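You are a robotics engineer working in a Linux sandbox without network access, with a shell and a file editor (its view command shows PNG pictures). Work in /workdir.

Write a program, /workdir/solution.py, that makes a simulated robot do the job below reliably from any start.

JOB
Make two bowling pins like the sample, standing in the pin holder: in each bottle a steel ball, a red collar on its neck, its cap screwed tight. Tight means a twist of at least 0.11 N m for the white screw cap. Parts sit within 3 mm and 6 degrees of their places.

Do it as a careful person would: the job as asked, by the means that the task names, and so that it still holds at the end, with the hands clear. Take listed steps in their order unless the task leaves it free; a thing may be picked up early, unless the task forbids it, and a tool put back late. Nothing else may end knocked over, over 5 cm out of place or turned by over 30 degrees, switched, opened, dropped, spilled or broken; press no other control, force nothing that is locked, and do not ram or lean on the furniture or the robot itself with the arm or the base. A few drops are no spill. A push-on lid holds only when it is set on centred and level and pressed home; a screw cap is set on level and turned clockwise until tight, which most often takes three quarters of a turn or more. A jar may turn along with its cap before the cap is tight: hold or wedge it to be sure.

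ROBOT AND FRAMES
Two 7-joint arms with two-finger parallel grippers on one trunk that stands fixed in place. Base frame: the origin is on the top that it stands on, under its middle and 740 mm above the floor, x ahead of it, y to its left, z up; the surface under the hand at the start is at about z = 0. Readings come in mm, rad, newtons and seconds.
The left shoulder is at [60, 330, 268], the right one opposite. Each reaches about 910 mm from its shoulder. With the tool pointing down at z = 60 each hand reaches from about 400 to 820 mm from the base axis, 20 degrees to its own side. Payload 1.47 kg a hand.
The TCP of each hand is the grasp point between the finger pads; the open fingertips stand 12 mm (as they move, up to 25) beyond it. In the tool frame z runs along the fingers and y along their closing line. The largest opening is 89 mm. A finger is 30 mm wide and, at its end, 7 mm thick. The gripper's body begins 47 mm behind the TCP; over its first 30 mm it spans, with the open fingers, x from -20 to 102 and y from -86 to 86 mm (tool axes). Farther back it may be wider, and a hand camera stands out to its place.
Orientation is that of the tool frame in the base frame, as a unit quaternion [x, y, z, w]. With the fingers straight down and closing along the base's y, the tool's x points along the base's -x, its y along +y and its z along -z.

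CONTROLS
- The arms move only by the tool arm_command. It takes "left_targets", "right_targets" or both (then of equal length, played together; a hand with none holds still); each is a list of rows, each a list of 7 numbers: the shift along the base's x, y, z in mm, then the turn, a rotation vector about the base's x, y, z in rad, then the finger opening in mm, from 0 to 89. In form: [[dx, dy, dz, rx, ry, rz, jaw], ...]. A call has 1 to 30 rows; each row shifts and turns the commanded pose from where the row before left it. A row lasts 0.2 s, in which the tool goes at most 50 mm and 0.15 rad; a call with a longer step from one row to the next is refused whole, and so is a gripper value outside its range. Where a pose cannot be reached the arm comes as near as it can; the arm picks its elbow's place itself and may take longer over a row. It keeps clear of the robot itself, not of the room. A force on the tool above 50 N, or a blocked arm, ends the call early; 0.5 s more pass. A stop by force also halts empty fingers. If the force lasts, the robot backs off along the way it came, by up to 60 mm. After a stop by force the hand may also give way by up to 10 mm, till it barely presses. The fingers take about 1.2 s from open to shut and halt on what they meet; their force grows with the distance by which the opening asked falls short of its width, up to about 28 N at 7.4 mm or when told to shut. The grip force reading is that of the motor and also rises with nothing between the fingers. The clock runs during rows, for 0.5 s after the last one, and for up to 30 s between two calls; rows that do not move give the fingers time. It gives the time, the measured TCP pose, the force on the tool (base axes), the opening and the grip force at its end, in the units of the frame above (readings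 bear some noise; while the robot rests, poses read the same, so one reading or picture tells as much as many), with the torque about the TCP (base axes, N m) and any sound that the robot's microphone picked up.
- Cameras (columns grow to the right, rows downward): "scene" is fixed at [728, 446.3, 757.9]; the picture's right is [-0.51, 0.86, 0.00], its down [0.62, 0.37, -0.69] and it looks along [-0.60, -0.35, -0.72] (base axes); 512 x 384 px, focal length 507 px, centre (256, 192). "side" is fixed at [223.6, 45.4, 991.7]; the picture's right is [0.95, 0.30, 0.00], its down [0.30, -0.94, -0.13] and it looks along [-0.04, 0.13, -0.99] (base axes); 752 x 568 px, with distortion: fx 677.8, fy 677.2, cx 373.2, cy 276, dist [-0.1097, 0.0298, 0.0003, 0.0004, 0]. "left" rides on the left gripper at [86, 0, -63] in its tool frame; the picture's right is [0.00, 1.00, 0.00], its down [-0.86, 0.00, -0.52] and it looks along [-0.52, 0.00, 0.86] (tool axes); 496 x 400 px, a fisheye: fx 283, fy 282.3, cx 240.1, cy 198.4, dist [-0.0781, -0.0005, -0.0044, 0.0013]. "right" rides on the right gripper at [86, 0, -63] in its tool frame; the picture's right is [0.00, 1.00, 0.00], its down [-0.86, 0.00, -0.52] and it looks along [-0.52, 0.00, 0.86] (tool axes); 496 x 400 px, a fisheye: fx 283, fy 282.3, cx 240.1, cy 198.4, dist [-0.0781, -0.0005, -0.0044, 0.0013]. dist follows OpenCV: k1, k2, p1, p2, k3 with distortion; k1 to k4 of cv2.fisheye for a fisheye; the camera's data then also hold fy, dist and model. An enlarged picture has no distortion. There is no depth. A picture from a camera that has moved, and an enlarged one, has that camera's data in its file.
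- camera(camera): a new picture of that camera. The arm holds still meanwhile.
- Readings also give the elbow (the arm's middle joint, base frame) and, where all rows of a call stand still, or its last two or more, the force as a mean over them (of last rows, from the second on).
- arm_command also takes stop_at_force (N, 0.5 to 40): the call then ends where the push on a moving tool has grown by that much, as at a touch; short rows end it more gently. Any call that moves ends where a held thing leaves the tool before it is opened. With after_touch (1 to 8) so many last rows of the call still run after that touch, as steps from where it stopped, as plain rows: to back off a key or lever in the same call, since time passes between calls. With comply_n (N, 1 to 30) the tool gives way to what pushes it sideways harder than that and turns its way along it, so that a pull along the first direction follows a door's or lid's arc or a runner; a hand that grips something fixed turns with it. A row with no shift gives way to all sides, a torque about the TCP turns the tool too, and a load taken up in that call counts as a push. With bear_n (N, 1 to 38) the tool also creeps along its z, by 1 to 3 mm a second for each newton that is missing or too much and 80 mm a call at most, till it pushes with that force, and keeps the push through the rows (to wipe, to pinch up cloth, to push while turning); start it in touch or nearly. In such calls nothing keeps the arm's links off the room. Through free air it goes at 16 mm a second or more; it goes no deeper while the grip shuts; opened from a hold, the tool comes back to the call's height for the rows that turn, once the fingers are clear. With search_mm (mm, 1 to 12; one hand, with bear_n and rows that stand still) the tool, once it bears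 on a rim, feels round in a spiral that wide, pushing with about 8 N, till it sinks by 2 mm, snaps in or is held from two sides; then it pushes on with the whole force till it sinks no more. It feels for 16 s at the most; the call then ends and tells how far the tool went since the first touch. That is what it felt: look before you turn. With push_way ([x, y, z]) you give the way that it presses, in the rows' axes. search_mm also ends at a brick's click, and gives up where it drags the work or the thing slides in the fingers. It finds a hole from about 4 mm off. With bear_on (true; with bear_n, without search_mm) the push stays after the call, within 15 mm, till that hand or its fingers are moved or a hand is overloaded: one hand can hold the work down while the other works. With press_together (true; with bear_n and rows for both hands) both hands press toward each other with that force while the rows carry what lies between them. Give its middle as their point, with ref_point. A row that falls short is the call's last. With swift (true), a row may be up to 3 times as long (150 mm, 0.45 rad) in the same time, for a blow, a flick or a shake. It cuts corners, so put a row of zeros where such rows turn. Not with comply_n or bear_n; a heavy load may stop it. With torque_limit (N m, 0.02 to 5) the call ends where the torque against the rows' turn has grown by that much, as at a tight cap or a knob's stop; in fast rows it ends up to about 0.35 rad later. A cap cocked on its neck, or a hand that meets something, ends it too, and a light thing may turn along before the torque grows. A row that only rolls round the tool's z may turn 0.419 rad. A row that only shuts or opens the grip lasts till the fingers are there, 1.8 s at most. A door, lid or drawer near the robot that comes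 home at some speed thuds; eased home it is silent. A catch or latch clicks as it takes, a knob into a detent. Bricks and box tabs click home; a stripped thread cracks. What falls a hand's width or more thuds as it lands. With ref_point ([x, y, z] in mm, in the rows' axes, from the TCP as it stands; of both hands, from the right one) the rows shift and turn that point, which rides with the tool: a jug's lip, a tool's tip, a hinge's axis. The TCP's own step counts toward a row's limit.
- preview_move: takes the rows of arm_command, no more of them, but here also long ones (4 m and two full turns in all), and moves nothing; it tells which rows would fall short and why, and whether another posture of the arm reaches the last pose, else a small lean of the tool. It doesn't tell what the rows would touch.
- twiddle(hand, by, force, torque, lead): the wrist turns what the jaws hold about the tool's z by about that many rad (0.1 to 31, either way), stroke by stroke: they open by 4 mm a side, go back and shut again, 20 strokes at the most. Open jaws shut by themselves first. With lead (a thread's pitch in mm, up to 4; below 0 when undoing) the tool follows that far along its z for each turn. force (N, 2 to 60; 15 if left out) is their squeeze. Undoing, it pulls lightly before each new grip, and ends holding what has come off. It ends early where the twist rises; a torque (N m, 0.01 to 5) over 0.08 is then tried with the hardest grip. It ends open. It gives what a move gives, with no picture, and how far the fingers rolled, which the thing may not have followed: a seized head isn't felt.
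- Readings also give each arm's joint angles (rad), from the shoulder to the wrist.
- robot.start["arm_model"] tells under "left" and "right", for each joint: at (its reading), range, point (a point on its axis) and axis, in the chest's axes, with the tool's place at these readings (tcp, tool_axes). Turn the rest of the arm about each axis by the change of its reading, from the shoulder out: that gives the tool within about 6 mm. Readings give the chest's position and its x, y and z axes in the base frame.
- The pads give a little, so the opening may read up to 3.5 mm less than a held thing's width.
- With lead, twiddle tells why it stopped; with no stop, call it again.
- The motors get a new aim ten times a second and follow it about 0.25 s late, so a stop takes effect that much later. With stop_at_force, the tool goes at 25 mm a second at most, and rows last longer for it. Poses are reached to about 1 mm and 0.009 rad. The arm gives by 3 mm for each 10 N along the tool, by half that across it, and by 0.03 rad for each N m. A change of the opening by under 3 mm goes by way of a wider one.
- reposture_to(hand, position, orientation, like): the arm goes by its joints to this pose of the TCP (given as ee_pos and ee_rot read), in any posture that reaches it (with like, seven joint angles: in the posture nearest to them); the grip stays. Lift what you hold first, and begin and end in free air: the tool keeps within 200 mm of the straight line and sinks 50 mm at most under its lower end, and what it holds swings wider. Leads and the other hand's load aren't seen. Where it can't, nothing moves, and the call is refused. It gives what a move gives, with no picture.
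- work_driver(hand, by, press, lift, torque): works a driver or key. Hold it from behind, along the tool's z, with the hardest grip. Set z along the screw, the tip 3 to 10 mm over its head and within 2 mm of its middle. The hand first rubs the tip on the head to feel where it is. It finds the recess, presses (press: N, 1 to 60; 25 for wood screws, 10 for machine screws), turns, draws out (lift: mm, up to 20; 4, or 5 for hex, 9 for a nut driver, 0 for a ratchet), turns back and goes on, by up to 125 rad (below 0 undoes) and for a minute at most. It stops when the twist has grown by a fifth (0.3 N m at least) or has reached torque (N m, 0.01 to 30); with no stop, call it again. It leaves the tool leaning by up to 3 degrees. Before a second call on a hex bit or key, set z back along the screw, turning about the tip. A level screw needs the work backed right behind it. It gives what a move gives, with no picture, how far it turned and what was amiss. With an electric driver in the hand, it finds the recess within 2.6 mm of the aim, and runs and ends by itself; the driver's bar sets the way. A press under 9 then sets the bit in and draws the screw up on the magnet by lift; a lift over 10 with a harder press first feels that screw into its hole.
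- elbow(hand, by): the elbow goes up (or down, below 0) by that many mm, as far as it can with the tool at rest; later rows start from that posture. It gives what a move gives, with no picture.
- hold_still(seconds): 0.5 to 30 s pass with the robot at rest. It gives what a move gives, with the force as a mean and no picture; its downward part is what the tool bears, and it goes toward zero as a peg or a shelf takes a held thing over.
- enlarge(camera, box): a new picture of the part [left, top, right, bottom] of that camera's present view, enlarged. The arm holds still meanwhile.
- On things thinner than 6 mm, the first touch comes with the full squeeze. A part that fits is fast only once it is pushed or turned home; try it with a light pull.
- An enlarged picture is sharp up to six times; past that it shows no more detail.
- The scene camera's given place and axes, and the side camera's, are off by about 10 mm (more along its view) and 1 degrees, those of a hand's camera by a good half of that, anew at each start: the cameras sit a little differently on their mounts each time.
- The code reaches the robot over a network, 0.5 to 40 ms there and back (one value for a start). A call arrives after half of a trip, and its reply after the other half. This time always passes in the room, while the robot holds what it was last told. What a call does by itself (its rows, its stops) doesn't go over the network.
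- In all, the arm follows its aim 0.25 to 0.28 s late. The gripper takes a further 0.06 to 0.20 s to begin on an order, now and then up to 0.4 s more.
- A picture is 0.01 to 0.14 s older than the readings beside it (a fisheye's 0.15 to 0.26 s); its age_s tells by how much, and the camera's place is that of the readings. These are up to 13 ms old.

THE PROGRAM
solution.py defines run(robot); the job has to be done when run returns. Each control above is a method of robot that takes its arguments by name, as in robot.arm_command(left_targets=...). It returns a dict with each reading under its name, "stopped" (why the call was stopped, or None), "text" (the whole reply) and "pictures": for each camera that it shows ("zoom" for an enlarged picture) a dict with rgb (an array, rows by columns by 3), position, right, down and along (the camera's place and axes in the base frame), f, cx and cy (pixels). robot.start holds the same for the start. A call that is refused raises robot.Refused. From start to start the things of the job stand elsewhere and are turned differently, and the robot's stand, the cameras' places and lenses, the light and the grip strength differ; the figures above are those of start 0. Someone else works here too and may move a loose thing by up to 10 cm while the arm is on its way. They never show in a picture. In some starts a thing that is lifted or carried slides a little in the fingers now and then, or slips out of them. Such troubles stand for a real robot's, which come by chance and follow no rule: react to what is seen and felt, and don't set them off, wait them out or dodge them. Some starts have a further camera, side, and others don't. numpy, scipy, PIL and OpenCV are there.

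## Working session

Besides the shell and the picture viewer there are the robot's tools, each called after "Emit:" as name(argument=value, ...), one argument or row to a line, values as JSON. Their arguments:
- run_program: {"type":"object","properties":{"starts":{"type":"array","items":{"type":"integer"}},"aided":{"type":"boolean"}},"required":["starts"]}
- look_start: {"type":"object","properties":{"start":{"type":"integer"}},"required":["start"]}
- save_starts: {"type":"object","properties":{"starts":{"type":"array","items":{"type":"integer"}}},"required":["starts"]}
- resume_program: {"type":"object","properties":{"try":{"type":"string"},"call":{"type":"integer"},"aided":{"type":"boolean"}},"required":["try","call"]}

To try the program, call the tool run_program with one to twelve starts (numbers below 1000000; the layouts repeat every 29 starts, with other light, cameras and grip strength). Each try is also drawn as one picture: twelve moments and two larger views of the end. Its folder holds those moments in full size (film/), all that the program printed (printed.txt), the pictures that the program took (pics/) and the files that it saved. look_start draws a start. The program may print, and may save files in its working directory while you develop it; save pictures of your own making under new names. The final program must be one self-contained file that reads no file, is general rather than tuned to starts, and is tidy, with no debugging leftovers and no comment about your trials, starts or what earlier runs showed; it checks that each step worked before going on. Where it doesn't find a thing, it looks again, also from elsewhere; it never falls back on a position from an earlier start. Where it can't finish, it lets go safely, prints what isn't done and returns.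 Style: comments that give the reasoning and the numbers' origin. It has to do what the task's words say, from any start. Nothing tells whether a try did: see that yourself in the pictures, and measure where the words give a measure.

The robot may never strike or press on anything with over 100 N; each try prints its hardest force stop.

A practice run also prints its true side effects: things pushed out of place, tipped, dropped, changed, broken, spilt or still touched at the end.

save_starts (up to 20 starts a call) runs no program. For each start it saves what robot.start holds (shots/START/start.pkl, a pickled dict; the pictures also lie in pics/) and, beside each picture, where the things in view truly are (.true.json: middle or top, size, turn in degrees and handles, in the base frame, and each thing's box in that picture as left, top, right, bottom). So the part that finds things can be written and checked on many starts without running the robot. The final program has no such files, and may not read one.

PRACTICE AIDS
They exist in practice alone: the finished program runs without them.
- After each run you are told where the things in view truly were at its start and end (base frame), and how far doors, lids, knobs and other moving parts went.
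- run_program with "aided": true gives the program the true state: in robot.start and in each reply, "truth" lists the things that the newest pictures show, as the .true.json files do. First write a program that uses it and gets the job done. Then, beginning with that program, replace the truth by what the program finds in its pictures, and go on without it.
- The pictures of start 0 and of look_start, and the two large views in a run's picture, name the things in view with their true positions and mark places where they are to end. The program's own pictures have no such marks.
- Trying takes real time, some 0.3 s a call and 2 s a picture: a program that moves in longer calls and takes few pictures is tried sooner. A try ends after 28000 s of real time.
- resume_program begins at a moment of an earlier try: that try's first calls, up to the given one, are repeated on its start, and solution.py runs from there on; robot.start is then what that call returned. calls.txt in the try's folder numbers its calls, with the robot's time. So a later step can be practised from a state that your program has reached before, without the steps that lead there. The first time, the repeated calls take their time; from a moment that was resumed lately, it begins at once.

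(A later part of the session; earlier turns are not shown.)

```bash
cd /workdir && cat src/g_job.py
```

```text
# ---------------------------------------------------------------- the job

# Where each hand looks from: the TCP's place, its yaw and its lean (degrees). Together they show
# all the table within reach from several sides, also round the robot's foot and the post.
SURVEY = {
    'right': [((230, -20, 290), 0, 0), ((290, 40, 300), 80, -15), ((330, 120, 280), 180, 10),
              ((250, 150, 290), -90, -15), ((430, 20, 290), 180, -15)],
    'left': [((320, 250, 290), 0, -15), ((310, 380, 290), 60, 0), ((340, 470, 280), 180, 10),
             ((260, 520, 290), -90, -15), ((430, 270, 290), 180, -15)]}
LOOK_GAP = 32.0  # a held part is aimed from this far above its place, so that the camera sees both
# N m. The task asks for 0.11; the mean of three readings scatters by 0.01, and weak pads slip at about 0.2.
TIGHT = 0.15
ASKEW = 6.5  # a part that has missed its place is 11 mm too high or more; heights show up to 3 mm off
NEARBY = np.vstack([np.zeros(3), circle(5, 0, count=6), circle(10, 0, count=10)])  # a fit finds its way from 3 mm off
SLANTS = np.vstack([np.zeros(3), circle(0.35, 0, count=6)[:, [1, 0, 2]] * [0.6, 1, 0]])  # and from 0.15 rad off
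ATTEMPTS = 14


class Job:
    def __init__(self, robot):
        self.table = Table()
        self.rig = Rig(robot, self.table)
        self.failed = []  # the tool poses of grips that did not get their part up
        self.way_back = None  # a plan for putting the held part back where it was taken

    def survey(self, vary):
        """Look the table over with both hand cameras. A later round varies the views' places and turns."""
        rig, views = self.rig, []
        self.table.known = False
        for side, stations in SURVEY.items():
            hand = side if side in rig.seeing else OTHER[side]
            rig.park(OTHER[hand])
            space = rig.space(hand, rig.width(hand))
            poses = [(place + vary * np.array([25.0, 40, 0]), tool_down(*np.radians([yaw + 25 * vary, lean])))
                     for place, yaw, lean in stations]
            goals = [q[0] for _, q in filter(None, (best_posture(space, [pose]) for pose in poses))]
            while goals:
                rig.travel(hand, goals.pop(int(np.argmin([abs(q - rig.joints(hand)).max() for q in goals]))))
                views.append(rig.look(hand))
        self.table.update(views)

    def look_closely(self, hand, part):
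        """Measure a loose part again from close by. A ball mirrors the table along its rim, so
        less of its outline shows, and it takes an enlarged picture to place it."""
        if self.table.measure([self.rig.look(hand)], part, (6, 4, 3, 2)) < (0.25 if part.kind == 'ball' else 0.45):
            raise Setback(f'the {part.kind} is no longer where it was seen')
        if part.kind == 'ball':
            view = self.rig.look(hand, part.solids()[0])
            part.pos = (best_fit(view, [Part('ball', part.pos)], freedom([3, 3, 0], [0, 0, 0])) or part).pos

    def take(self, plan):
        """Go to a loose part and lift it. Gives False where the robot will not make that grip."""
        rig, part, hand, grip = self.rig, plan.part, plan.hand, plan.grip
        self.failed.append(grip.on(part))
        rig.park(OTHER[hand])
        rig.grip(hand, grip.opening)
        rig.travel(hand, plan.posture)
        if hand in rig.seeing:
            self.look_closely(hand, part)
        pos, axes = grip.on(part)
        if not rig.reaches(hand, pos - axes[:, 2]):
            return False
        rig.move(hand, pos - (50 if part.kind != 'bottle' else 70) * axes[:, 2], axes)
        if not rig.feel(hand, pos - axes[:, 2], axes, TOUCH):
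            raise Setback(f'the fingers met something on their way to the {part.kind}')
        rig.align(hand, pos, 0.9, 1.3)
        held = grip.holding(part.kind)
        held.pos += (pos - rig.pose(hand)[0]) @ axes * [1, 0, 1]
        self.clasp(hand, part.kind)
        rig.held[hand], self.way_back = held, (0.0, [plan.posture], part.pos)
        self.table.loose.remove(part)
        rig.feel(hand, pos + LIFT * UP, None, 15)
        self.failed.pop()
        rig.move(hand, pos - APPROACH * axes[:, 2])
        return True

    def clasp(self, hand, kind):
        """Shut the fingers on a part; its width tells that they have it. The pads give by up to 3.5 mm."""
        self.rig.grip(hand, 0)
        if not -4.5 < self.rig.width(hand) - 2 * RADIUS[kind] < 2:
            raise Setback(f'the {hand} hand did not get hold of the {kind}')

    def let_go(self, hand):
        """Open and draw back. A ball that lands in the light bottle can flip it out of its hole, so the
        fingers hold it down by its rim, just wide enough for the ball. Opening further there would drag it."""
        rig, width = self.rig, self.rig.width(hand)
        kind, rig.held[hand] = rig.held[hand].kind, None
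        if kind == 'ball':
            rig.open_bearing(hand, width + 3.6)
            rig.move(hand, rig.pose(hand)[0] + 6 * UP, step=2)
        rig.grip(hand, width + RELEASE)
        pos, axes = rig.pose(hand)
        rig.move(hand, pos - 35 * axes[:, 2] + 4 * UP, step=12)
        rig.move(hand, withdrawn(pos, axes))

    def plan_aside(self, hand, held, without=()):
        """The cost and posture for standing a held part on a free spot, and that seat."""
        for spot in self.table.free_spots():
            seat = spot + HALF_HEIGHT[held.kind] * UP
            plan = plan_setting(self.rig, hand, held, seat + 2 * UP, 60, without)
            if plan:
                return *plan, seat
        return None

    def set_aside(self, hand, planned):
        """Put the held part down on a free spot, or else as it was planned."""
        rig, held = self.rig, self.rig.held[hand]
        _, goals, seat = self.plan_aside(hand, held) or planned
        rig.park(OTHER[hand])
        rig.travel(hand, *goals)
        pos = rig.pose(hand)[0] + seat - rig.load(hand).pos
        rig.feel(hand, pos + 6 * UP, None, TOUCH)
        rig.press(hand, pos[2] - 15)
        self.table.loose.append(Part(held.kind, np.r_[rig.load(hand).pos[:2], seat[2]]))
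        self.let_go(hand)

    def first_plan(self, parts, onward):
        """The first of the parts that a hand can take and set down again, and how. In a tight
        corner only a finer search finds a grip."""
        for step, part in itertools.product((18, 6), parts):
            plan = plan_taking(self.rig, part, step, lambda hand, held: onward(hand, held, [part]), self.failed)
            if plan:
                return plan
        return None

    def fetch(self, kind, pin):
        """Take up a part of that kind, with a hand that can bring it to the pin. Where no grip
        allows that, the part or one of its neighbours is first moved to a free spot."""
        table, unmoved = self.table, list(self.table.loose)
        for _ in range(8):
            parts = [part for part in table.loose if part.kind == kind]
            parts.sort(key=lambda part: -pin.side * table.side(part))
            if not parts:
                raise Setback(f'no {kind} was found')
            plan = self.first_plan(parts, lambda hand, held, without: self.plan_fitting(hand, held, pin, without))
            if plan:
                if self.take(plan):
                    return plan
                continue
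            gaps = {other: min(flat_gap(other.pos, part.pos) for part in parts) for other in unmoved}
            neighbours = sorted((other for other in unmoved if gaps[other] < 110), key=gaps.get)
            plan = self.first_plan(neighbours, self.plan_aside)
            if plan is None:
                break
            if self.take(plan):
                unmoved.remove(plan.part)
                self.set_aside(plan.hand, plan.onward)
        raise Setback(f'no hand can get at the {kind}')

    def plan_fitting(self, hand, held, pin, without=()):
        if hand not in self.rig.seeing:
            return None
        hover = MEETS[held.kind] + LOOK_GAP - HOME[held.kind]
        return plan_setting(self.rig, hand, held, pin.part(held.kind).pos, hover, [pin, *without], aimed=True)

    def locate(self, view, pin, covers=()):
        """Measure where a pin, or its empty hole, stands; parts that may hide it are given. Gives the
        height at which it shows: the cameras' places are only known to about 2 mm along their view."""
        table = self.table
        old = table.holder if pin.done == 0 else pin.part('bottle')
        behind = [part for other in table.pins for part in other.parts() if other is not pin or part.kind != 'bottle']
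        behind += [*covers] + [table.holder] * (pin.done > 0)
        new = best_fit(view, [type(old)(old.kind, old.pos + shift, old.axes, behind) for shift in NEARBY],
                       freedom([4, 4, 3], [0, 0, 0.02]))
        if new is None:
            raise Setback(f'the {old.kind} is no longer where it was seen')
        if pin.done == 0:
            table.slabs[1] = Slab(new.kind, new.pos * [1, 1, 0], new.axes)
        pin.place = table.hole(pin) if pin.done == 0 else new.pos * [1, 1, 0]
        return new.pos[2]

    def aim(self, hand, pin):
        """Measure the held part and its place in one picture, so that the camera's errors cancel.
        The pads mostly centre a part between them to a degree or so; along them it may have slid or tipped."""
        rig = self.rig
        part, (pos, axes) = rig.load(hand), rig.pose(hand)
        level = MEETS[part.kind] - HALF_HEIGHT[part.kind]
        round_place = [circle(26, z, pin.place) for z in (level, max(level - 35, 24))]
        view = rig.look(hand, np.vstack(part.solids() + round_place))
        slants = np.zeros((1, 3)) if part.kind == 'ball' else SLANTS
        guesses = [Part(part.kind, part.pos + axes @ slide, turn @ part.axes)
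                   for turn in Rotation.from_rotvec(slants @ axes.T).as_matrix() for slide in NEARBY[:, [0, 2, 1]]]
        seen = best_fit(view, guesses, freedom([3, 0.5, 3], [0, 0, 0] if part.kind == 'ball' else [0.02, 0.1, 0], axes))
        if seen:
            rig.held[hand] = Part(part.kind, (seen.pos - pos) @ axes, axes.T @ seen.axes)
        self.locate(view, pin, [rig.load(hand)])

    def hook(self, hand, pin, axes):
        """A collar or cap fits its neck to under a millimetre, finer than the arm moves. So it is
        tipped, its low edge dipped beside the neck and drawn against it, and only then set level.
        The bottle gives by that millimetre or two, and so centres itself in the bore."""
        rig, held, aslant = self.rig, self.rig.held[hand], tipped(axes)
        low = unit(aslant @ held.axis * [1, 1, 0])
        edge = held.pos + BORE * low @ axes - HALF_HEIGHT[held.kind] * held.axis
        rim = pin.place + (HOME['bottle'] + HALF_HEIGHT['bottle']) * UP + NECK_RADIUS * low
        rig.move(hand, rim + 3.5 * low + 7 * UP - aslant @ edge, aslant, step=15)
        rig.align(hand, rim + 3.5 * low + 3 * UP - aslant @ edge, 0.7)
        way = (3.5, 3, aslant), (-1.2, 3, aslant), (-1.2, 3.5, axes), (BORE - NECK_RADIUS, 6, axes)
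        for out, depth, turned in way:
            rig.feel(hand, rim + out * low - depth * UP - turned @ edge, turned, TOUCH)

    def lower(self, hand, pin):
        """Bring the held part to its place; the height at which it bears tells whether it got there."""
        rig = self.rig
        held, axes = rig.held[hand], rig.pose(hand)[1]
        axes = upright(held, np.arctan2(-axes[0, 1], axes[1, 1]))
        meets, home = (pin.place + setting_origin(held, axes) + height[held.kind] * UP for height in (MEETS, HOME))
        if held.kind in HOOKED:
            self.hook(hand, pin, axes)
        else:
            rig.move(hand, meets + 20 * UP, axes, step=15)
            rig.feel(hand, meets + 8 * UP, axes, TOUCH)
            rig.align(hand, meets + 5 * UP, 0.7)
        rig.press(hand, home[2] + 0.7)
        return rig.pose(hand)[0][2] < home[2] + 3

    def fit_in(self, hand, pin, planned):
        """Aim the held part at its place, lower it and let go. Where it sticks, it is lifted and aimed anew."""
        rig = self.rig
        plan = self.plan_fitting(hand, rig.held[hand], pin) or planned
        rig.travel(hand, *np.roll(plan[1], -pin.setbacks, axis=0))  # after a setback, from another side
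        above = rig.pose(hand)
        for _ in range(5):
            self.aim(hand, pin)
            if self.lower(hand, pin):
                return self.let_go(hand)
            rig.feel(hand, np.r_[rig.pose(hand)[0][:2], above[0][2]], None, 15)
            rig.move(hand, *above)
        raise Setback(f'the {rig.held[hand].kind} would not go into its place')

    def inspect(self, view, pin, kind):
        """Find what was put on a pin; gives that part as it sits, or None."""
        behind = {'bottle': [self.table.holder], 'collar': pin.parts(), 'cap': []}[kind]
        heights = [HOME[kind]] + [TIGHT_CAP_HEIGHT] * (kind == 'cap') + [*np.linspace(HOME[kind], MEETS[kind], 4)[1:]]
        part = best_fit(view, [Part(kind, pin.place + height * UP, behind=behind) for height in heights],
                        freedom([1, 1, 4], [0.05, 0.05, 0]))
        # The edges of a bare neck can pass for a collar's, and a collar's for a cap's; the colour tells.
        red = part and view.sample(view.shade('red'), part.world(circle(15.5, 5))).mean() > 0.3
        return part if red == (kind == 'collar') else None

    def holds_ball(self, pin):
        """Look straight down the bottle's neck. The floor is evenly dull, its light varying by
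        a third; a ball shines more than twice as brightly as the shadow round it."""
        hand, posture = plan_looking(self.rig, pin.place, -0.4, 265)
        self.rig.park(OTHER[hand])
        self.rig.travel(hand, posture)
        view = self.rig.look(hand, circle(14, 124, pin.place))
        self.locate(view, pin)
        inside = np.vstack([circle(radius, 124, pin.place) for radius in np.arange(1, 7.6, 0.25)])
        dark, bright = np.percentile(view.sample(view.shade('light'), inside), [4, 85])
        return bright > 1.7 * dark

    def is_home(self, pin, kind, hand=None):
        """Check a step by sight. A part that sits askew counts as a loose one, to be taken up again."""
        if kind == 'ball':
            return self.holds_ball(pin)
        if hand is None:
            hand, posture = plan_looking(self.rig, pin.place, 0, 265)
            self.rig.park(OTHER[hand])
            self.rig.travel(hand, posture)
        part = self.inspect(self.rig.look(hand, pin.outline(20 if kind == 'bottle' else 85)), pin, kind)
        if part and part.pos[2] < HOME[kind] + ASKEW:
            return flat_gap(part.pos, pin.place) < 5
        self.table.loose += [part] if part else []
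        return False

    def twist(self, hand, pin):
        """The torque with which a hand turns a cap clockwise: the mean of what both wrists
        feel about the pin's axis."""
        rig = self.rig
        felt = {h: rig.last[h + '_ft_torque'][2] + np.cross(rig.pose(h)[0] - pin.place, rig.force(h))[2] / 1000
                for h in HANDS}
        return (felt[hand] - felt[OTHER[hand]]) / 2

    def turn(self, hand, pin, angle, step, **options):
        """Turn the tool clockwise about the pin's axis; gives the angle that it really turned by."""
        rig = self.rig
        (pos, axes), count = rig.pose(hand), int(np.ceil(angle / step))
        rig.rows(hand, [[0, 0, 0, 0, 0, -angle / count]] * count + [np.zeros(6)],
                 ref_point=[*map(float, (pin.place - pos)[:2]), 0.0], **options)
        return -Rotation.from_matrix(rig.pose(hand)[1] @ axes.T).as_rotvec()[2]

    def screw(self, plan, pin):
        """Turn the cap clockwise, stroke by stroke, till it is tight."""
        rig, hand, (last, first), turned = self.rig, plan.hand, plan.yaws, 0.0
        while turned < 14:  # the thread takes a turn and a half, and draws the cap down 3.3 mm a turn
            pos, axes = cap_grip(pin.place + max(TIGHT_CAP_HEIGHT, HOME['cap'] - turned / 2) * UP, first)
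            rig.grip(hand, CAP_OPENING)
            rig.move(hand, pos, axes)
            rig.align(hand, pos, 0.9)
            self.clasp(hand, 'cap')
            left, twists = first - last, []
            while left > 0.3:
                made = self.turn(hand, pin, left - 0.2, 0.14, torque_limit=0.1, bear_n=BEARING, push_way=[0, 0, -1])
                # A stop by torque lets the wrists spring back. So the cap is then turned on in
                # small plain steps, after which the twist stands and can be read.
                seated = bool(rig.last['stopped'])
                while seated and made < left:
                    made += max(0.03, self.turn(hand, pin, 0.045, 0.03))
                    twists.append(self.twist(hand, pin))
                    if sum(twists[-3:]) > 3 * TIGHT:
                        return
                    seated = twists[-1] > 0.05
                left, turned = left - max(made, 0.2), turned + max(made, 0.2)
        raise Setback('the cap did not get tight')

    def visit_cap(self, plan, pin):
        """Come down on a held pin's cap, screw it tight and go up again."""
        rig, hand, yaw = self.rig, plan.hand, np.mean(plan.yaws)
        rig.grip(hand, CAP_OPENING)
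        rig.travel(hand, plan.above)
        if hand in rig.seeing:
            cap = self.inspect(rig.look(hand, pin.outline(85)), pin, 'cap')
            if cap is None:
                raise Setback('the cap is no longer on the bottle')
            pin.place = cap.pos * [1, 1, 0]
        if not rig.feel(hand, *cap_grip(pin.part('cap').pos, yaw), TOUCH):
            raise Setback('the fingers met something on their way to the cap')
        self.screw(plan, pin)
        rig.grip(hand, CAP_OPENING)
        rig.move(hand, *cap_grip(pin.part('cap').pos, yaw))
        rig.move(hand, *cap_grip(pin.part('cap').pos, yaw, OVER_CAP), step=15)

    def hold(self, plan, pin):
        """Take a pin's bottle from the side."""
        rig, hand, (pos, axes), planned = self.rig, OTHER[plan.hand], plan.hold, pin.place
        rig.park(plan.hand)
        rig.grip(hand, HOLD_OPENING)
        rig.travel(hand, plan.beside)
        self.locate(rig.look(hand, pin.outline(60)), pin)
        pos = pos + pin.place - planned
        rig.move(hand, pos - 50 * axes[:, 2], axes)
        if not rig.feel(hand, pos, axes, TOUCH):
            raise Setback('the fingers met something on their way to the bottle')
        rig.align(hand, pos, 0.5)
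        self.clasp(hand, 'bottle')

    def put_back(self, hand, pos):
        """Lower a pin to where it was taken from. One that stays up has slid in the fingers. Its cap
        hides it from this hand's camera, so the hole is then searched for by touch."""
        rig = self.rig
        rig.feel(hand, pos + 20 * UP, None, TOUCH)
        rig.align(hand, pos + 17 * UP, 0.7)
        rig.press(hand, pos[2] + 0.7)
        if rig.pose(hand)[0][2] > pos[2] + 3:
            rig.rows(hand, np.zeros((8, 6)), bear_n=TOUCH, push_way=[0, 0, -1], search_mm=10)

    def tighten(self, pin):
        """One hand holds the bottle from the side while the other screws its cap down."""
        rig, plan = self.rig, plan_screwing(self.rig, pin)
        if plan is None:
            raise Setback('the hands cannot both get at the pin')
        self.hold(plan, pin)
        hand = OTHER[plan.hand]
        (pos, axes), place = rig.pose(hand), pin.place
        for shift in plan.carry:
            rig.feel(hand, pos + shift, axes, 15)
        pin.place = place + (rig.pose(hand)[0] - pos) * [1, 1, 0]
        try:
            self.visit_cap(plan, pin)
        finally:  # tight or not, a pin that was lifted out goes back into its hole
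            self.retreat(plan.hand)
            if plan.carry:
                for shift in plan.carry[-2::-1]:
                    rig.feel(hand, pos + shift, axes, 15)
                pin.place = place
                self.put_back(hand, pos)
        rig.grip(hand, HOLD_OPENING)
        rig.move(hand, pos - 50 * axes[:, 2], step=15)
        rig.move(hand, withdrawn(pos, axes))
        # A cocked cap gets tight too, but stays up. Its height is taken against the bottle's, from the side.
        view = rig.look(hand, pin.outline(60))
        error, cap = self.locate(view, pin) - HOME['bottle'], self.inspect(view, pin, 'cap')
        if cap is None or error > ASKEW or cap.pos[2] - error > (TIGHT_CAP_HEIGHT + HOME['cap']) / 2:
            raise Setback('the pin is not right down in its hole, or its cap not right down on it')

    def advance(self, pin):
        """Do a pin's next step."""
        if pin.done == len(STEPS):
            self.tighten(pin)
        else:
            kind = STEPS[pin.done]
            # A part that is missing, as after a slip, may have ended in its place all the same.
            if not (self.table.lacks(kind) and self.is_home(pin, kind)):
                plan = self.fetch(kind, pin)
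                self.fit_in(plan.hand, pin, plan.onward)
                if not self.is_home(pin, kind, plan.hand):
                    raise Setback(f'the {kind} does not sit in its place')
        pin.done, pin.setbacks = pin.done + 1, 0

    def retreat(self, hand):
        """Get a hand away from the table. What it carries is first put down on a free spot."""
        rig = self.rig
        pos, axes = rig.pose(hand)
        if rig.held[hand]:
            if pos[2] < 170:
                rig.feel(hand, pos + 50 * UP, None, 15)
            self.set_aside(hand, self.way_back)
        elif pos[2] < 170:
            if rig.jaw[hand] == 0:
                rig.grip(hand, min(OPEN, rig.width(hand) + RELEASE))
            rig.feel(hand, pos - 60 * axes[:, 2], None, 15)
        rig.park(hand)

    def clear_away(self):
        for hand in sorted(HANDS, key=lambda hand: -self.rig.pose(hand)[0][2]):
            self.retreat(hand)

    def unfinished(self):
        return [pin for pin in self.table.pins if pin.done <= len(STEPS)]

    def work(self, attempt):
        """Survey the table and do all that is left, both pins step by step."""
        if attempt:
            self.clear_away()
        self.survey((attempt + 1) % 3 - 1)
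        while pins := [pin for pin in self.unfinished() if pin.setbacks < 4]:
            pin = min(pins, key=lambda pin: pin.done)
            try:
                self.advance(pin)
            except Setback:
                pin.setbacks += 1
                raise


def persist(robot, action, times):
    """Call action(attempt) till it goes through."""
    for attempt in range(times):
        try:
            return action(attempt)
        except (Setback, robot.Refused) as setback:
            print('Setback:', setback)


def run(robot):
    job = Job(robot)
    persist(robot, job.work, ATTEMPTS)
    persist(robot, lambda attempt: job.clear_away(), 4)
    for pin in job.unfinished():
        left = [f'put the {kind} in' for kind in STEPS[pin.done:]] + ['tighten the cap']
        print('Not done for one pin:', ', '.join(left))
    if not job.unfinished():
        print('Both pins are made.')
```

```bash
cd /workdir && cat src/e_rig.py; cat rs.py; cat shim.py
```

```text
# ---------------------------------------------------------------- the robot

OPEN = 89.0
TOUCH, BEARING = 6.0, 4.0  # N: well above the force readings' noise of 0.5 N, and moves nothing much
# The first six joints of an idle arm: out of the other's way and clear of the walls. The left
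# foot stands right by the work, so that shoulder's bulge is turned away from it.
PARKED = {'left': [-2.7, 0.05, 2.0, 1.9, 0, 1.25], 'right': [-0.15, -0.4, 0, 2.14, 0, 1.4]}


class Rig:
    """The two arms and their cameras."""

    def __init__(self, robot, table):
        self.robot, self.table, self.last = robot, table, robot.start
        self.jaw = {hand: min(OPEN, self.width(hand)) for hand in HANDS}
        self.held = dict.fromkeys(HANDS)  # the part in each hand, with its pose in the tool frame
        self.lens = {hand: Lens() for hand in HANDS}
        self.refused = {hand: [] for hand in HANDS}  # legs that the robot would not make
        # A hand whose camera shows nothing but glare only passes parts over and turns the caps.
        self.seeing = [hand for hand in HANDS if np.median(robot.start['pictures'][hand]['rgb']) < 240]

    def call(self, name, **arguments):
        reply = getattr(self.robot, name)(**arguments)
        if 'left_ee_pos' in reply:
            self.last = reply
        for hand, part in self.held.items():
            if part and self.width(hand) < 2 * RADIUS[part.kind] - 7:
                self.held[hand] = None
                raise Setback(f'the {part.kind} slipped out of the {hand} hand')
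        return reply

    def pose(self, hand):
        return np.array(self.last[hand + '_ee_pos']), Rotation.from_quat(self.last[hand + '_ee_rot']).as_matrix()

    def load(self, hand):
        """The held part, in the base frame."""
        (pos, axes), held = self.pose(hand), self.held[hand]
        return Part(held.kind, pos + axes @ held.pos, axes @ held.axes)

    def joints(self, hand):
        return np.array(self.last[hand + '_joint angles'])

    def width(self, hand):
        return self.last[hand + '_gripper_width']

    def force(self, hand):
        """The force on the tool; after rows that stood still it comes as a mean."""
        return np.array(self.last.get(hand + '_mean force', self.last[hand + '_force']))

    def spheres(self, hand, q=None, opening=None, pad=22):
        """The whole arm with its gripper, as it stands or in a given posture. The links
        are padded by the margin at which the robot itself halts the other arm; round the
        column, KEEP_OUT sees to that."""
        centres, radii = arm_spheres(hand, self.joints(hand) if q is None else q)
        pos, axes = self.pose(hand) if q is None else tool_pose(hand, q)
        tool = gripper_spheres(self.width(hand) if opening is None else opening)
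        column = (LINK_OF == 0) & (centres[0, :, 2] < 200)
        return np.vstack([np.c_[centres[0], radii + np.where(column, pad / 3, pad)],
                          np.c_[tool[:, :3] @ axes.T + pos, tool[:, 3]]])

    def space(self, hand, opening, held=None, without=(), other=None):
        """The room round an arm; unless its spheres are given, the other arm is parked."""
        tool = gripper_spheres(opening)
        if held:
            tool = np.vstack([tool, np.c_[held.world(SPHERES[held.kind][:, :3]), SPHERES[held.kind][:, 3]]])
        if other is None:
            other = self.spheres(OTHER[hand], self.parked(OTHER[hand]))
        return Space(hand, tool, self.table.blocks(without), np.vstack([other, self.table.domes]), self.table.walls())

    def hop(self, hand, goal, halvings=1):
        """One checked leg. The robot refuses wide swings, so those are tried in halves."""
        start, (pos, axes) = self.joints(hand), tool_pose(hand, goal)
        try:
            reply = self.call('reposture_to', hand=hand, position=pos.tolist(), like=goal.tolist(),
                              orientation=Rotation.from_matrix(axes).as_quat().tolist())
        except self.robot.Refused:
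            self.refused[hand].append((start, goal))
            return halvings and self.hop(hand, (start + goal) / 2, halvings - 1) and self.hop(hand, goal, halvings - 1)
        if reply['stopped']:
            raise Setback(f'the {hand} arm was stopped on its way: {reply["stopped"]}')
        return True

    def travel(self, hand, *goals):
        """Go by the joints, along a checked route, to the first of the postures that there is a way to."""
        for goal in goals:
            for _ in range(4):
                space = self.space(hand, self.width(hand), self.held[hand], other=self.spheres(OTHER[hand]))
                route = plan_route(space, self.joints(hand), goal, self.refused[hand])
                if route is None:
                    break
                if all(self.hop(hand, q) for q in route):
                    return
        raise Setback(f'no free way for the {hand} arm')

    def parked(self, hand):
        return np.r_[PARKED[hand], np.clip(self.joints(hand)[6], -2.6, 2.6)]

    def park(self, hand):
        if abs(self.parked(hand) - self.joints(hand)).max() > 0.22:
            self.travel(hand, self.parked(hand))

    def rows(self, hand, steps, **options):
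        """Play steps (shift and turn) with the opening as it was last asked."""
        rows = [[*map(float, step), float(self.jaw[hand])] for step in steps]
        return self.call('arm_command', **{hand + '_targets': rows}, **options)

    def grip(self, hand, opening):
        self.jaw[hand] = opening
        self.rows(hand, np.zeros((1, 6)))

    def open_bearing(self, hand, opening):
        """Open the fingers while they press down. The push takes a second to build up."""
        rows = [[0.0] * 6 + [float(jaw)] for jaw in [self.jaw[hand]] * 5 + [opening] * 8]
        self.jaw[hand] = opening
        self.call('arm_command', **{hand + '_targets': rows}, bear_n=TOUCH, push_way=[0, 0, -1])

    def line(self, hand, pos, axes, step):
        start, start_axes = self.pose(hand)
        turn = np.zeros(3) if axes is None else Rotation.from_matrix(axes @ start_axes.T).as_rotvec()
        count = int(min(28, max(np.linalg.norm(pos - start) / step, np.linalg.norm(turn) / 0.12) + 1))
        return [np.r_[pos - start, turn] / count] * count + [np.zeros(6)]

    def move(self, hand, pos, axes=None, step=30.0):
        """A straight move through free air. A wide turn may end some millimetres off, and is then made good."""
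        for _ in range(2):
            stopped = self.rows(hand, self.line(hand, pos, axes, step))['stopped']
            if stopped:
                raise Setback(f'the {hand} hand was stopped: {stopped}')
            if np.linalg.norm(self.pose(hand)[0] - pos) < 6:
                return
        raise Setback(f'the {hand} hand cannot reach that far')

    def reaches(self, hand, pos):
        """Whether the robot itself would let the tool go straight to that place."""
        rows = [[*map(float, pos - self.pose(hand)[0]), 0, 0, 0, self.jaw[hand]]]
        return f'{hand} hand would fall short' not in self.call('preview_move', **{hand + '_targets': rows})

    def feel(self, hand, pos, axes, force):
        """A slow straight move that ends at a touch; tells whether it got there."""
        stopped = self.rows(hand, self.line(hand, pos, axes, 4.5), stop_at_force=force)['stopped']
        return np.linalg.norm(self.pose(hand)[0] - pos) < (4 if stopped else 7)

    def align(self, hand, pos, within, in_height=2.0):
        """Moves end up to two millimetres off. The readings are exact, but the joints
        go in steps of nearly a millimetre, so there is no gain in trying for long, nor against a touch."""
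        for _ in range(5):
            error = pos - self.pose(hand)[0]
            if np.linalg.norm(error / [within, within, in_height]) < 1 or np.linalg.norm(self.force(hand)) > BEARING:
                return
            self.rows(hand, [np.r_[0.7 * error, 0, 0, 0], np.zeros(6)])

    def press(self, hand, down_to):
        """Creep straight down till the tool is at that height or bears on something. A part that
        sticks on a chamfer is pushed toward its place, so the hand follows a sideways force."""
        for _ in range(8):
            before = self.pose(hand)[0][2]
            self.rows(hand, np.zeros((8, 6)), bear_n=BEARING, push_way=[0, 0, -1])
            height, aside = self.pose(hand)[0][2], self.force(hand) * [1, 1, 0]
            if height > down_to + 2 and np.linalg.norm(aside) > 1:
                self.rows(hand, [np.r_[1.2 * unit(aside), 0, 0, 0], np.zeros(6)])
            elif not down_to < height < before - 1:
                return

    def view(self, hand, picture):
        robot = np.vstack([POST] + [self.spheres(h, pad=0) for h in HANDS])
        return View(picture, self.lens[hand], robot, self.pose(hand)[1])

    def look(self, hand, at=None):
        """A picture from a hand at rest; with `at`, enlarged to just hold those points."""
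        time.sleep(0.3)  # a picture is up to 0.26 s old
        if at is None:
            return self.view(hand, self.call('camera', camera=hand)['pictures'][hand])
        (pos, axes), wide = self.pose(hand), self.robot.start['pictures'][hand]
        start_axes = Rotation.from_quat(self.robot.start[hand + '_ee_rot']).as_matrix()
        pixels = View(wide, self.lens[hand], None, start_axes).project(
            (at - pos) @ axes @ start_axes.T + self.robot.start[hand + '_ee_pos'])
        size = np.array(np.shape(wide['rgb'])[1::-1])
        half = min(np.ptp(pixels, axis=0).max() / 2 + 14, size.min() / 2)
        middle = np.clip((pixels.min(0) + pixels.max(0)) / 2, half, size - half)
        box = [int(v) for v in np.r_[middle - half, middle + half]]
        return self.view(hand, self.call('enlarge', camera=hand, box=box)['pictures']['zoom'])


from ds import *
def resurveys(pattern):
    for f in sorted(glob.glob(pattern)):
        run=f.split('/')[1]; log=open(f).read()
        if 'survey 1' not in log: continue
        used={int(n) for n in re.findall(r' v(\d+) ',log)}; N=len(glob.glob(f'runs/{run}/views/*'))
        groups=[list(g) for k,g in itertools.groupby(range(1,N+1),lambda n:n in used) if not k]
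        groups=[g[i:i+10] for g in groups for i in range(0,len(g),10)]
        groups=[g for g in groups if len(g)>=8]
        lens={h:Lens() for h in HANDS}
        def load(g):
            D=[pickle.load(open(f'runs/{run}/views/{k:03d}.pkl','rb')) for k in g]; T={}
            for d in D:
                for t in d.get('truth') or []:
                    if 'centre' in t: T[t['name'],tuple(np.round(np.array(t['centre'])/4))]=t
            return [View(d['pic'],lens[d['hand']],d['robot'],d['tool'][1]) for d in D],list(T.values())
        tb=Table()
        try: tb.update(load(groups[0])[0])
        except Setback: continue
        for g in groups[1:3]:
            views,T=load(g); yield run,views,tb,T

_run2 = run
def run(robot):
    class P:
        def __getattr__(s, n): return getattr(robot, n)
    p = P(); st = dict(robot.hold_still(seconds=0.5)); st['pictures'] = {h: robot.camera(camera=h)['pictures'][h] for h in HANDS}; p.start = st
    _run2(p)
```

```bash
cd /workdir && cat src/d_find.py
```

```text
# ---------------------------------------------------------------- the things

# All sizes were measured from calibrated pictures. Flat things: half sizes and top height.
SLABS = {'board': ((250.25, 100.15), 6.0), 'holder': ((80, 35), 24.0), 'strip': ((70, 20), 18.0)}
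HOLE_OFFSET, HOLE_RADIUS = 43.0, 20.7
SAMPLE_BLOCK_TOP = 30.0
# The parts as convex pieces turned from profiles: (radius, height above the part's middle).
PROFILES = {
    'bottle': [[(15.5, -56), (19, -54), (20, -49), (20, 8), (19.5, 12), (18.6, 18), (17.1, 24), (15.7, 28)],
               [(11.4, 28), (11.9, 44), (11.9, 53), (11.4, 56)]],
    'cap': [[(15.7, -9.5), (15.9, -7.7), (15.75, 8.4), (14.7, 9.5)]],
    'collar': [[(18.5, -5), (18.5, 5)]],
    'ball': [[(7.9 * np.cos(a), 7.9 * np.sin(a)) for a in np.linspace(-1.45, 1.45, 15)]]}
SOLIDS = {kind: [np.vstack([circle(*knot) for knot in piece]) for piece in pieces] for kind, pieces in PROFILES.items()}
RADIUS = {'bottle': 20.0, 'cap': 15.5, 'collar': 18.5, 'ball': 8.0}
HALF_HEIGHT = {'bottle': 56.0, 'cap': 9.5, 'collar': 5.0, 'ball': 8.0}
MOUTH_RADIUS, NECK_RADIUS, BORE = 9.7, 11.9, 12.7  # the bore is that of a collar
STEPS = ('bottle', 'ball', 'collar', 'cap')  # in the order in which they go in; then the cap is tightened
# Heights of a part's middle in the holder: where it first meets its place, and where it is home.
# The ball is let go in the mouth, with the fingertips on its rim.
# A cap rests on the thread, and sinks as it is screwed on.
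MEETS = {'bottle': 80.0, 'ball': 132.0, 'collar': 129.0, 'cap': 133.5}
HOME = {'bottle': 68.0, 'ball': 131.0, 'collar': 101.0, 'cap': 122.0}
TIGHT_CAP_HEIGHT = 118.0
# The same parts as spheres, for keeping a carried one clear of things.
SPHERES = {'bottle': chain((0, 0, -37, 20), (0, 0, 10, 20), (0, 0, 44, 12)), 'ball': np.array([[0, 0, 0, 8.0]]),
           'cap': np.c_[circle(6, 0, count=6), [9] * 6], 'collar': np.c_[circle(13, 0, count=8), [4.8] * 8]}


class Thing:
    """A thing's kind and pose. Slabs have their origin on the table, parts in their middle.
    `behind` lists parts that may hide it in a picture."""

    def __init__(self, kind, pos, axes=np.eye(3), behind=()):
        self.kind, self.pos, self.axes, self.behind = kind, np.array(pos, float), axes, behind

    def world(self, points):
        return np.asarray(points, float) @ self.axes.T + self.pos


class Slab(Thing):
    def outlines(self, view):
        half, top = SLABS[self.kind]
        if self.kind == 'board':
            return [silhouette(view, self.solids()[0], 8, 'light', -1)]
        holes = (-HOLE_OFFSET, HOLE_OFFSET) if self.kind == 'holder' else ()
        return [polygon(self.world(rectangle(half, top)), 4, 'light')] + [
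            polygon(self.world(circle(HOLE_RADIUS, top, (x, 0))), 3, 'light', -1) for x in holes]

    def solids(self):
        half, top = SLABS[self.kind]
        return [self.world(np.vstack([rectangle(half, 0), rectangle(half, top)]))]

    def covers(self, points, margin=0.0):
        return (abs(((points - self.pos) @ self.axes)[..., :2]) < np.add(SLABS[self.kind][0], margin)).all(-1)

    def blocks(self):
        half, top = SLABS[self.kind]
        return [block(self.pos, top, half=half, yaw=np.arctan2(self.axes[1, 0], self.axes[0, 0]))]


class Part(Thing):
    @property
    def axis(self):
        return self.axes[:, 2]

    @property
    def tilt(self):
        return float(np.arccos(np.clip(self.axis[2], -1, 1)))

    def solids(self):
        return [self.world(solid) for solid in SOLIDS[self.kind]]

    def holds(self, point, margin=6.0):
        local = (point - self.pos) @ self.axes
        return np.hypot(*local[:2]) < RADIUS[self.kind] + margin and abs(local[2]) < HALF_HEIGHT[self.kind] + margin

    def blocks(self):
        tops = [solid[:, 2].max() for solid in self.solids()]
        if self.tilt > 0.8:
            return [block(self.pos, max(tops), half=(HALF_HEIGHT[self.kind], RADIUS[self.kind]),
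                          yaw=np.arctan2(self.axis[1], self.axis[0]))]
        return [block(self.pos, top, max(knot[0] for knot in piece)) for top, piece in zip(tops, PROFILES[self.kind])]

    def outlines(self, view):
        """From afar only the silhouette's hue tells; an enlarged picture shows every edge."""
        sharp = view.fisheye is None
        shade = 'colour' if sharp else {'collar': 'redness', 'ball': 'steel'}.get(self.kind, 'whiteness')
        spacing = 0.8 if sharp else max(1.2, np.linalg.norm(self.pos - view.pos) / 100)
        solids, half = self.solids(), HALF_HEIGHT[self.kind]
        facing = unit(view.pos - self.world([0, 0, half])) @ self.axis
        found = [silhouette(view, solid, spacing, shade) for solid in solids]
        if self.kind == 'bottle':
            found = [edge.only(overlap(view, edge.points, other) < -1) for edge, other in zip(found, solids[::-1])]
            if facing > (0.15 if sharp else 0.5):
                found.append(polygon(self.world(circle(MOUTH_RADIUS, half)), spacing, 'light', -1))
        if self.kind == 'cap' and not sharp:  # its side may take on the wood's hue, but its top stays bright
            found.append(polygon(self.world(circle(RADIUS['cap'], half)), spacing, 'light'))
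        if self.kind == 'collar':  # one sees through it where both ends of the bore are open
            ends = [self.world(circle(BORE, side * half)) for side in (1, -1)]
            for end, other in zip(ends, ends[::-1]):
                edge = polygon(end, spacing, shade, -1)
                found.append(edge.only(overlap(view, edge.points, other) > 0))
        return found


# ---------------------------------------------------------------- finding them

def plane(xs, ys):
    return np.stack(np.meshgrid(xs, ys, [0.0], indexing='ij'), -1)[:, :, 0]


CELL = 2.5
GRID = plane(np.arange(-100, 600, CELL), np.arange(-320, 800, CELL))  # the table within reach
LIES_FLAT = freedom([30, 30, 0], [0, 0, 0.1])


def top_views(views, shades, height):
    """Maps of the table at a height: each shade's mean over the views that see the spot,
    and the number of those views."""
    points = (GRID + np.multiply.outer(height, UP)).astype(np.float32)
    total = 0
    for view in views:
        values = view.sample(np.dstack([view.reach()] + [view.shade(name) for name in shades]), points)
        seen = values[..., :1] > np.linalg.norm(points - view.pos.astype(np.float32), axis=-1, keepdims=True)
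        values[..., 0] = 1
        total = total + values * seen
    return np.moveaxis(total[..., 1:] / np.maximum(total[..., :1], 1), 2, 0), total[..., 0]


def disc(outer, inner=-1.0):
    span = np.arange(-int(outer / CELL), int(outer / CELL) + 1) * CELL
    distance = np.hypot(*np.meshgrid(span, span))
    return ((distance <= outer) & (distance > inner)).astype(np.uint8)


def mean_over(image, shape):
    return cv2.filter2D(image, -1, shape.astype(np.float32) / shape.sum(), borderType=cv2.BORDER_REPLICATE)


def spot(image, inner, outer):
    """By how much a disc stands out from a ring around it."""
    return mean_over(image, disc(inner)) - mean_over(image, disc(outer + 5, outer))


def peaks(score, least, apart, most=6):
    """Grid indices of the highest separate peaks."""
    score, found = score.copy(), []
    while len(found) < most and score.max() > least:
        found.append(np.unravel_index(score.argmax(), score.shape))
        score[np.linalg.norm(GRID - GRID[found[-1]], axis=-1) < apart] = 0
    return found


def find_slab(kind, light, seen, allowed):
    """The place and turn at which the slab's rim stands out most from the band around it."""
    sign, count = -1 if kind == 'board' else 1, int(np.hypot(*SLABS[kind][0]) / CELL / 2) + 5
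    # Clipped to the range from board to wood, so that black or white things count no more.
    light = np.clip(light, *np.percentile(light[seen > 2], [20, 75]))[::2, ::2].astype(np.float32)
    offsets = plane(*[np.arange(-count, count + 1) * 2 * CELL] * 2)
    found = []
    for yaw in np.radians(np.arange(0, 180, 3)):
        slab = Slab(kind, np.zeros(3), rot_z(yaw))
        inner, edge, outer = (slab.covers(offsets, margin) for margin in (-15, 0, 15))
        score = sign * (mean_over(light, edge & ~inner) - mean_over(light, outer & ~edge))
        score[~allowed[::2, ::2]] = -np.inf
        slab.pos = GRID[::2, ::2].reshape(-1, 3)[score.argmax()]
        found.append((score.max(), slab))
    return max(found, key=lambda pair: pair[0])[1]


def calibrate(views):
    """Find the flat things, and from their known sizes the cameras' true places and colours.
    The largest comes first: till the views agree, a small one is smeared in their mean."""
    lenses, slabs = list(dict.fromkeys(view.lens for view in views)), []
    for kind, reaches in (('board', (32, 24, 16, 12, 8)), ('holder', (8, 5)), ('strip', (8, 5, 3, 2))):
        (light,), seen = top_views(views, ['log light'], SLABS[kind][1])
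        allowed = slabs[0].covers(GRID, -20) if slabs else seen > 3
        for other in slabs[1:]:
            allowed &= ~other.covers(GRID, 20)
        slabs.append(find_slab(kind, light, seen, allowed))
        share, _ = fit(views, slabs, [LIES_FLAT] * len(slabs), reaches, lenses)
    if share < 0.7:
        for lens in lenses:
            lens.fix = np.zeros(6)
        raise Setback('the work board and the holder were not found')
    around = polygon(slabs[0].world(rectangle(np.add(SLABS['board'][0], 25), 0)), 6, 'light').points
    for lens in lenses:
        lens.wood = 4 + np.median(np.vstack([view.sample(view.rgb, around)[~view.hidden(around)]
                                             for view in views if view.lens is lens]), 0).astype(np.float32)
    for view in views:
        view.nearest, view.shades = None, {}
    return slabs


def tilted(azimuth, tilt):
    return rot_z(azimuth) @ rot_y(tilt)


def cloth_domes(cloth):
    """Spheres, sunk half into the table, that cover the clothes; these are up to 80 mm high."""
    left, domes = np.minimum(cv2.distanceTransform(cloth, cv2.DIST_L2, 5) * CELL, 75), []
    while left.max() > 20:
        index = np.unravel_index(left.argmax(), left.shape)
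        domes.append([*GRID[index], left[index] + 5])
        left[np.linalg.norm(GRID - GRID[index], axis=-1) < left[index]] = 0
    return np.reshape(domes, (-1, 4))


@dataclass(eq=False)
class Pin:
    """One hole of the holder: where its axis meets the table, how many steps are done there,
    and how often the next one has failed."""
    side: int
    place: np.ndarray = None
    done: int = 0
    setbacks: int = 0

    def part(self, kind):
        tight = kind == 'cap' and self.done > len(STEPS)
        return Part(kind, self.place + (TIGHT_CAP_HEIGHT if tight else HOME[kind]) * UP)

    def parts(self):
        return [self.part(kind) for kind in STEPS[:self.done] if kind != 'ball']

    def outline(self, low):
        """Points round the pin from that height up, for framing a picture."""
        return np.vstack([circle(24, height, self.place) for height in (low, 142)])


class Table:
    """What is known of the things on the table."""

    def __init__(self):
        self.slabs, self.sample, self.loose, self.domes = [], None, [], np.zeros((0, 4))
        self.pins, self.known = [Pin(-1), Pin(1)], False

    @property
    def holder(self):
        return self.slabs[1]

    def hole(self, pin):
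        return self.holder.world([pin.side * HOLE_OFFSET, 0, 0])

    def side(self, part):
        """How far a part lies along the row of the holes."""
        return (part.pos - self.holder.pos) @ self.holder.axes[:, 0]

    def walls(self):
        """The wall behind the robot, and the one at the table's left end."""
        return -170.0, self.slabs[0].pos[1] + 700 if self.slabs else 810.0

    def blocks(self, without=()):
        if not self.known:  # nothing on the table is higher than the sample
            return [block((300, 200), 150, half=(250, 500))]
        found = [block(self.sample.pos, 146, 20), block(self.sample.pos, SAMPLE_BLOCK_TOP + 2, half=(29, 29))]
        fitted = [part for pin in self.pins if pin not in without for part in pin.parts()]
        for thing in self.slabs + self.loose + fitted:
            found += [] if thing in without else thing.blocks()
        return found

    def free_spots(self):
        """Places on the board with room for a hand, those that both hands reach best first."""
        board = self.slabs[0]
        spots = board.world(plane(np.arange(-210, 211, 30), np.arange(-60, 61, 30)).reshape(-1, 3))
        spots = spots[block_distance(spots, np.array(self.blocks([board]))) > 50] + SLABS['board'][1] * UP
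        return sorted(spots, key=lambda spot: flat_gap(spot, (380, 120)))[:16:2]

    def support(self, points, margin=0.0):
        """The height of what lies under the points."""
        return np.max([SLABS[slab.kind][1] * slab.covers(points, margin) for slab in self.slabs], axis=0)

    def rest(self, part):
        """Bring a fitted pose in line with gravity. A cap or collar may rest aslant on the
        board's edge, and a ball on a collar."""
        if part.kind == 'ball':
            rims = [other.pos[2] + HALF_HEIGHT['collar'] for other in self.loose
                    if other.kind == 'collar' and 8 < flat_gap(other.pos, part.pos) < RADIUS['collar'] + 2]
            floors = np.array(rims + [self.support(part.pos, margin) for margin in (-2, 2)]) + RADIUS['ball']
            part.pos[2] = floors[0] if rims else floors[np.argmin(abs(floors - part.pos[2]))]
            return
        rim = circle(RADIUS[part.kind], 0)
        under = self.support(part.pos + rim)
        step, raised, way, tilt = np.ptp(under), under > under.min(), part.axis, part.tilt
        beyond = RADIUS[part.kind] * np.cos(np.pi * raised.mean())
        if tilt < 0.8 and step == SLABS['board'][1] and 2 < beyond < RADIUS[part.kind] - 3:
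            # With its middle beyond the edge, it has tipped outward till its rim met the table.
            way = -rim[raised].mean(0)
            tilt = np.arctan(step / (beyond + RADIUS[part.kind] - 0.45 * HALF_HEIGHT[part.kind]))
        level = tilt < 0.07 or (tilt < 0.5 and step == 0)
        part.axes = np.eye(3) if level else tilted(np.arctan2(way[1], way[0]), tilt)
        points = np.vstack(part.solids())
        part.pos[2] -= (points[:, 2] - self.support(points, -3)).min()

    def measure(self, views, part, reaches):
        """Fit a loose part to the pictures; gives the share of its outline that was found.
        One picture alone does not tell the height or the slant."""
        several, lies = len(views) > 1, part.tilt > 0.8
        slant = 0.2 * (several and part.kind in ('cap', 'collar'))
        height = 5 * (several and part.kind != 'bottle')
        share, count = fit(views, [part], [freedom([8, 8, height], [slant, slant, 0.2 * lies])], reaches)
        if several:
            self.rest(part)
        return share if count > 20 else 0.0

    def update(self, views):
        """Take in a survey. After the first, the holder may have been moved, with or without its pins."""
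        if not self.slabs:
            self.slabs = calibrate(views)
        else:
            self.holder.behind = [part for pin in self.pins for part in pin.parts()]
            if fit(views, [self.holder], [LIES_FLAT], (8, 5, 3, 2))[0] < 0.6:
                (light,), seen = top_views(views, ['log light'], SLABS['holder'][1])
                moved = find_slab('holder', light, seen, self.holder.covers(GRID, 100))
                moved.axes = moved.axes @ (HALF_TURN if moved.axes[:, 0] @ self.holder.axes[:, 0] < 0 else np.eye(3))
                if fit(views, [moved], [LIES_FLAT], (8, 5, 3, 2))[0] < 0.4:
                    raise Setback('the holder was not found')
                self.slabs[1] = moved
        self.find_parts(views)
        self.known = True

    def check_hole(self, views, pin):
        """See whether a pin's bottle stands in its hole; a collar and a cap leave nearly half of its
        outline. One that has tipped over mostly stays with its foot in the hole, at 65 degrees."""
        pin.place = self.hole(pin)
        bottle = Part('bottle', pin.place + HOME['bottle'] * UP, behind=[self.holder])
        stands = fit(views, [bottle], [freedom([3, 3, 0], [0, 0, 0])], (4, 3, 2))[0] > 0.27
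        pin.done = max(1, pin.done) if stands else 0
        if not stands:
            ways = [tilted(azimuth, np.radians(65)) for azimuth in np.radians(np.arange(0, 360, 10))]
            tried = [Part('bottle', pin.place + 36 * (UP + axes[:, 2]), axes) for axes in ways]
            bottle = max(tried, key=lambda part: sum(
                view.sample(view.shade('white'), np.vstack(part.solids())).mean() for view in views))
            if fit(views, [bottle], [freedom([3, 3, 2], [0.05, 0.05, 0.2])], (8, 5, 3, 2))[0] > 0.6:
                self.loose.append(bottle)

    def find_parts(self, views):
        """Find the loose parts, the sample and the clothes. A spot counts as filled where the
        views agree on a part's colour there; the part's outline then has to fit them too."""
        floor = self.support(GRID)
        (low, red, dyed), seen = top_views(views, ['white', 'red', 'dyed'], floor + 8)
        middle, shoulder, neck = (top_views(views, ['white'], z)[0][0] for z in (floor + 19, 65.0, 100.0))
        if self.sample is None:  # it stands on a block, and so is the tallest
            tall = mean_over(np.minimum(shoulder, top_views(views, ['white'], 138.0)[0][0]), disc(10)) * (floor > 0)
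            place = GRID.reshape(-1, 3)[tall.argmax()]
            self.sample = Part('bottle', place + (SAMPLE_BLOCK_TOP + HALF_HEIGHT['bottle']) * UP)
            fit(views, [self.sample], [freedom([8, 8, 0], [0, 0, 0])], (8, 5, 3))
        self.loose = []
        for pin in self.pins:
            self.check_hole(views, pin)
        cloth = ndimage.binary_fill_holes(cv2.morphologyEx(np.uint8(dyed > 0.5), cv2.MORPH_CLOSE, disc(5)))
        cloth = cv2.morphologyEx(np.uint8(cloth), cv2.MORPH_OPEN, disc(23))
        self.domes = cloth_domes(cloth)
        # Wide pale areas are the floor beyond the table's edge.
        pale = cv2.morphologyEx(np.uint8((low > 0.4) | (seen < 2)), cv2.MORPH_OPEN, disc(32))
        free = (cloth == 0) & (cv2.dilate(pale, disc(5)) == 0) & (seen >= 2)
        taken = [(self.sample.pos, 32), ((0, 0), 55)]
        for hand in HANDS:  # each arm's foot, and the pale socket behind it
            taken += [(SHOULDER[hand], 70), (SHOULDER[hand] - [80, 0, 0], 30)]
        for place, radius in taken + [(pin.place, 26) for pin in self.pins if pin.done]:
            free &= np.linalg.norm(GRID[..., :2] - place[:2], axis=-1) > radius

        offsets, yaws, bars = plane(*[np.arange(-20, 21) * CELL] * 2), np.radians(np.arange(0, 180, 12)), []
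        for yaw in yaws:
            along, across, _ = np.moveaxis(abs(offsets @ rot_z(yaw)), 2, 0)
            bars.append(mean_over(middle, (along < 40) & (across < 15))
                        - mean_over(middle, (along < 35) & (abs(across - 29) < 4)))
        bar_yaw = yaws[np.argmax(bars, 0)]
        upright = np.minimum.reduce([middle, shoulder, neck])
        upright -= np.median(upright, axis=1, keepdims=True)  # the floor, which fills whole rows
        # Largest first, since a piece of a bottle would also pass for a cap or a ball.
        searches = [('bottle', False, spot(upright, 10, 33), 0.35),
                    ('bottle', True, np.max(bars, 0), 0.4),
                    ('cap', False, spot(low, 13, 21), 0.35),
                    ('collar', False, mean_over(red, disc(18, 11)) - mean_over(red, disc(27, 23)), 0.25),
                    ('ball', False, np.maximum(spot(low, 5, 10), spot(middle, 5, 10)), 0.55)]
        for kind, lies, score, least in searches:
            for index in peaks(score * free, least, 1.6 * RADIUS[kind]):
                place = GRID[index] + floor[index] * UP
                if kind != 'collar' and any(p.kind != 'collar' and p.holds(place + 10 * UP) for p in self.loose):
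                    continue
                if lies:  # the neck, at either end, counts for little in the search, and for nothing over the floor
                    ways = [tilted(bar_yaw[index] + turn, np.pi / 2) for turn in (0, np.pi)]
                    tried = [Part(kind, place + RADIUS[kind] * UP + shift * axes[:, 2], axes)
                             for axes in ways for shift in (-12, -2, 8, 18, 28)]
                else:  # what a tall part hides in all the views looks like more of it, and shifts its spot
                    shifts = circle(12, 0, count=6) if kind == 'bottle' and score[index] > 0.5 else []
                    tried = [Part(kind, place + shift + HALF_HEIGHT[kind] * UP) for shift in [0, *shifts]]
                shares = [self.measure(views, part, (8, 5, 3, 2) if kind == 'bottle' else (4, 3, 2)) for part in tried]
                # A ball is too small for its outline to tell much, so there the spot decides; a lying bottle fits
                # by half even the wrong way round. Less will do as long as the job lacks a part of that kind.
                evidence = score[index] - 0.17 if kind == 'ball' else max(shares) - 0.13 * lies
                if evidence > (0.47 if self.lacks(kind) else 0.55):
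                    self.loose.append(tried[int(np.argmax(shares))])

    def lacks(self, kind):
        return sum(pin.done <= STEPS.index(kind) for pin in self.pins) > sum(part.kind == kind for part in self.loose)
```

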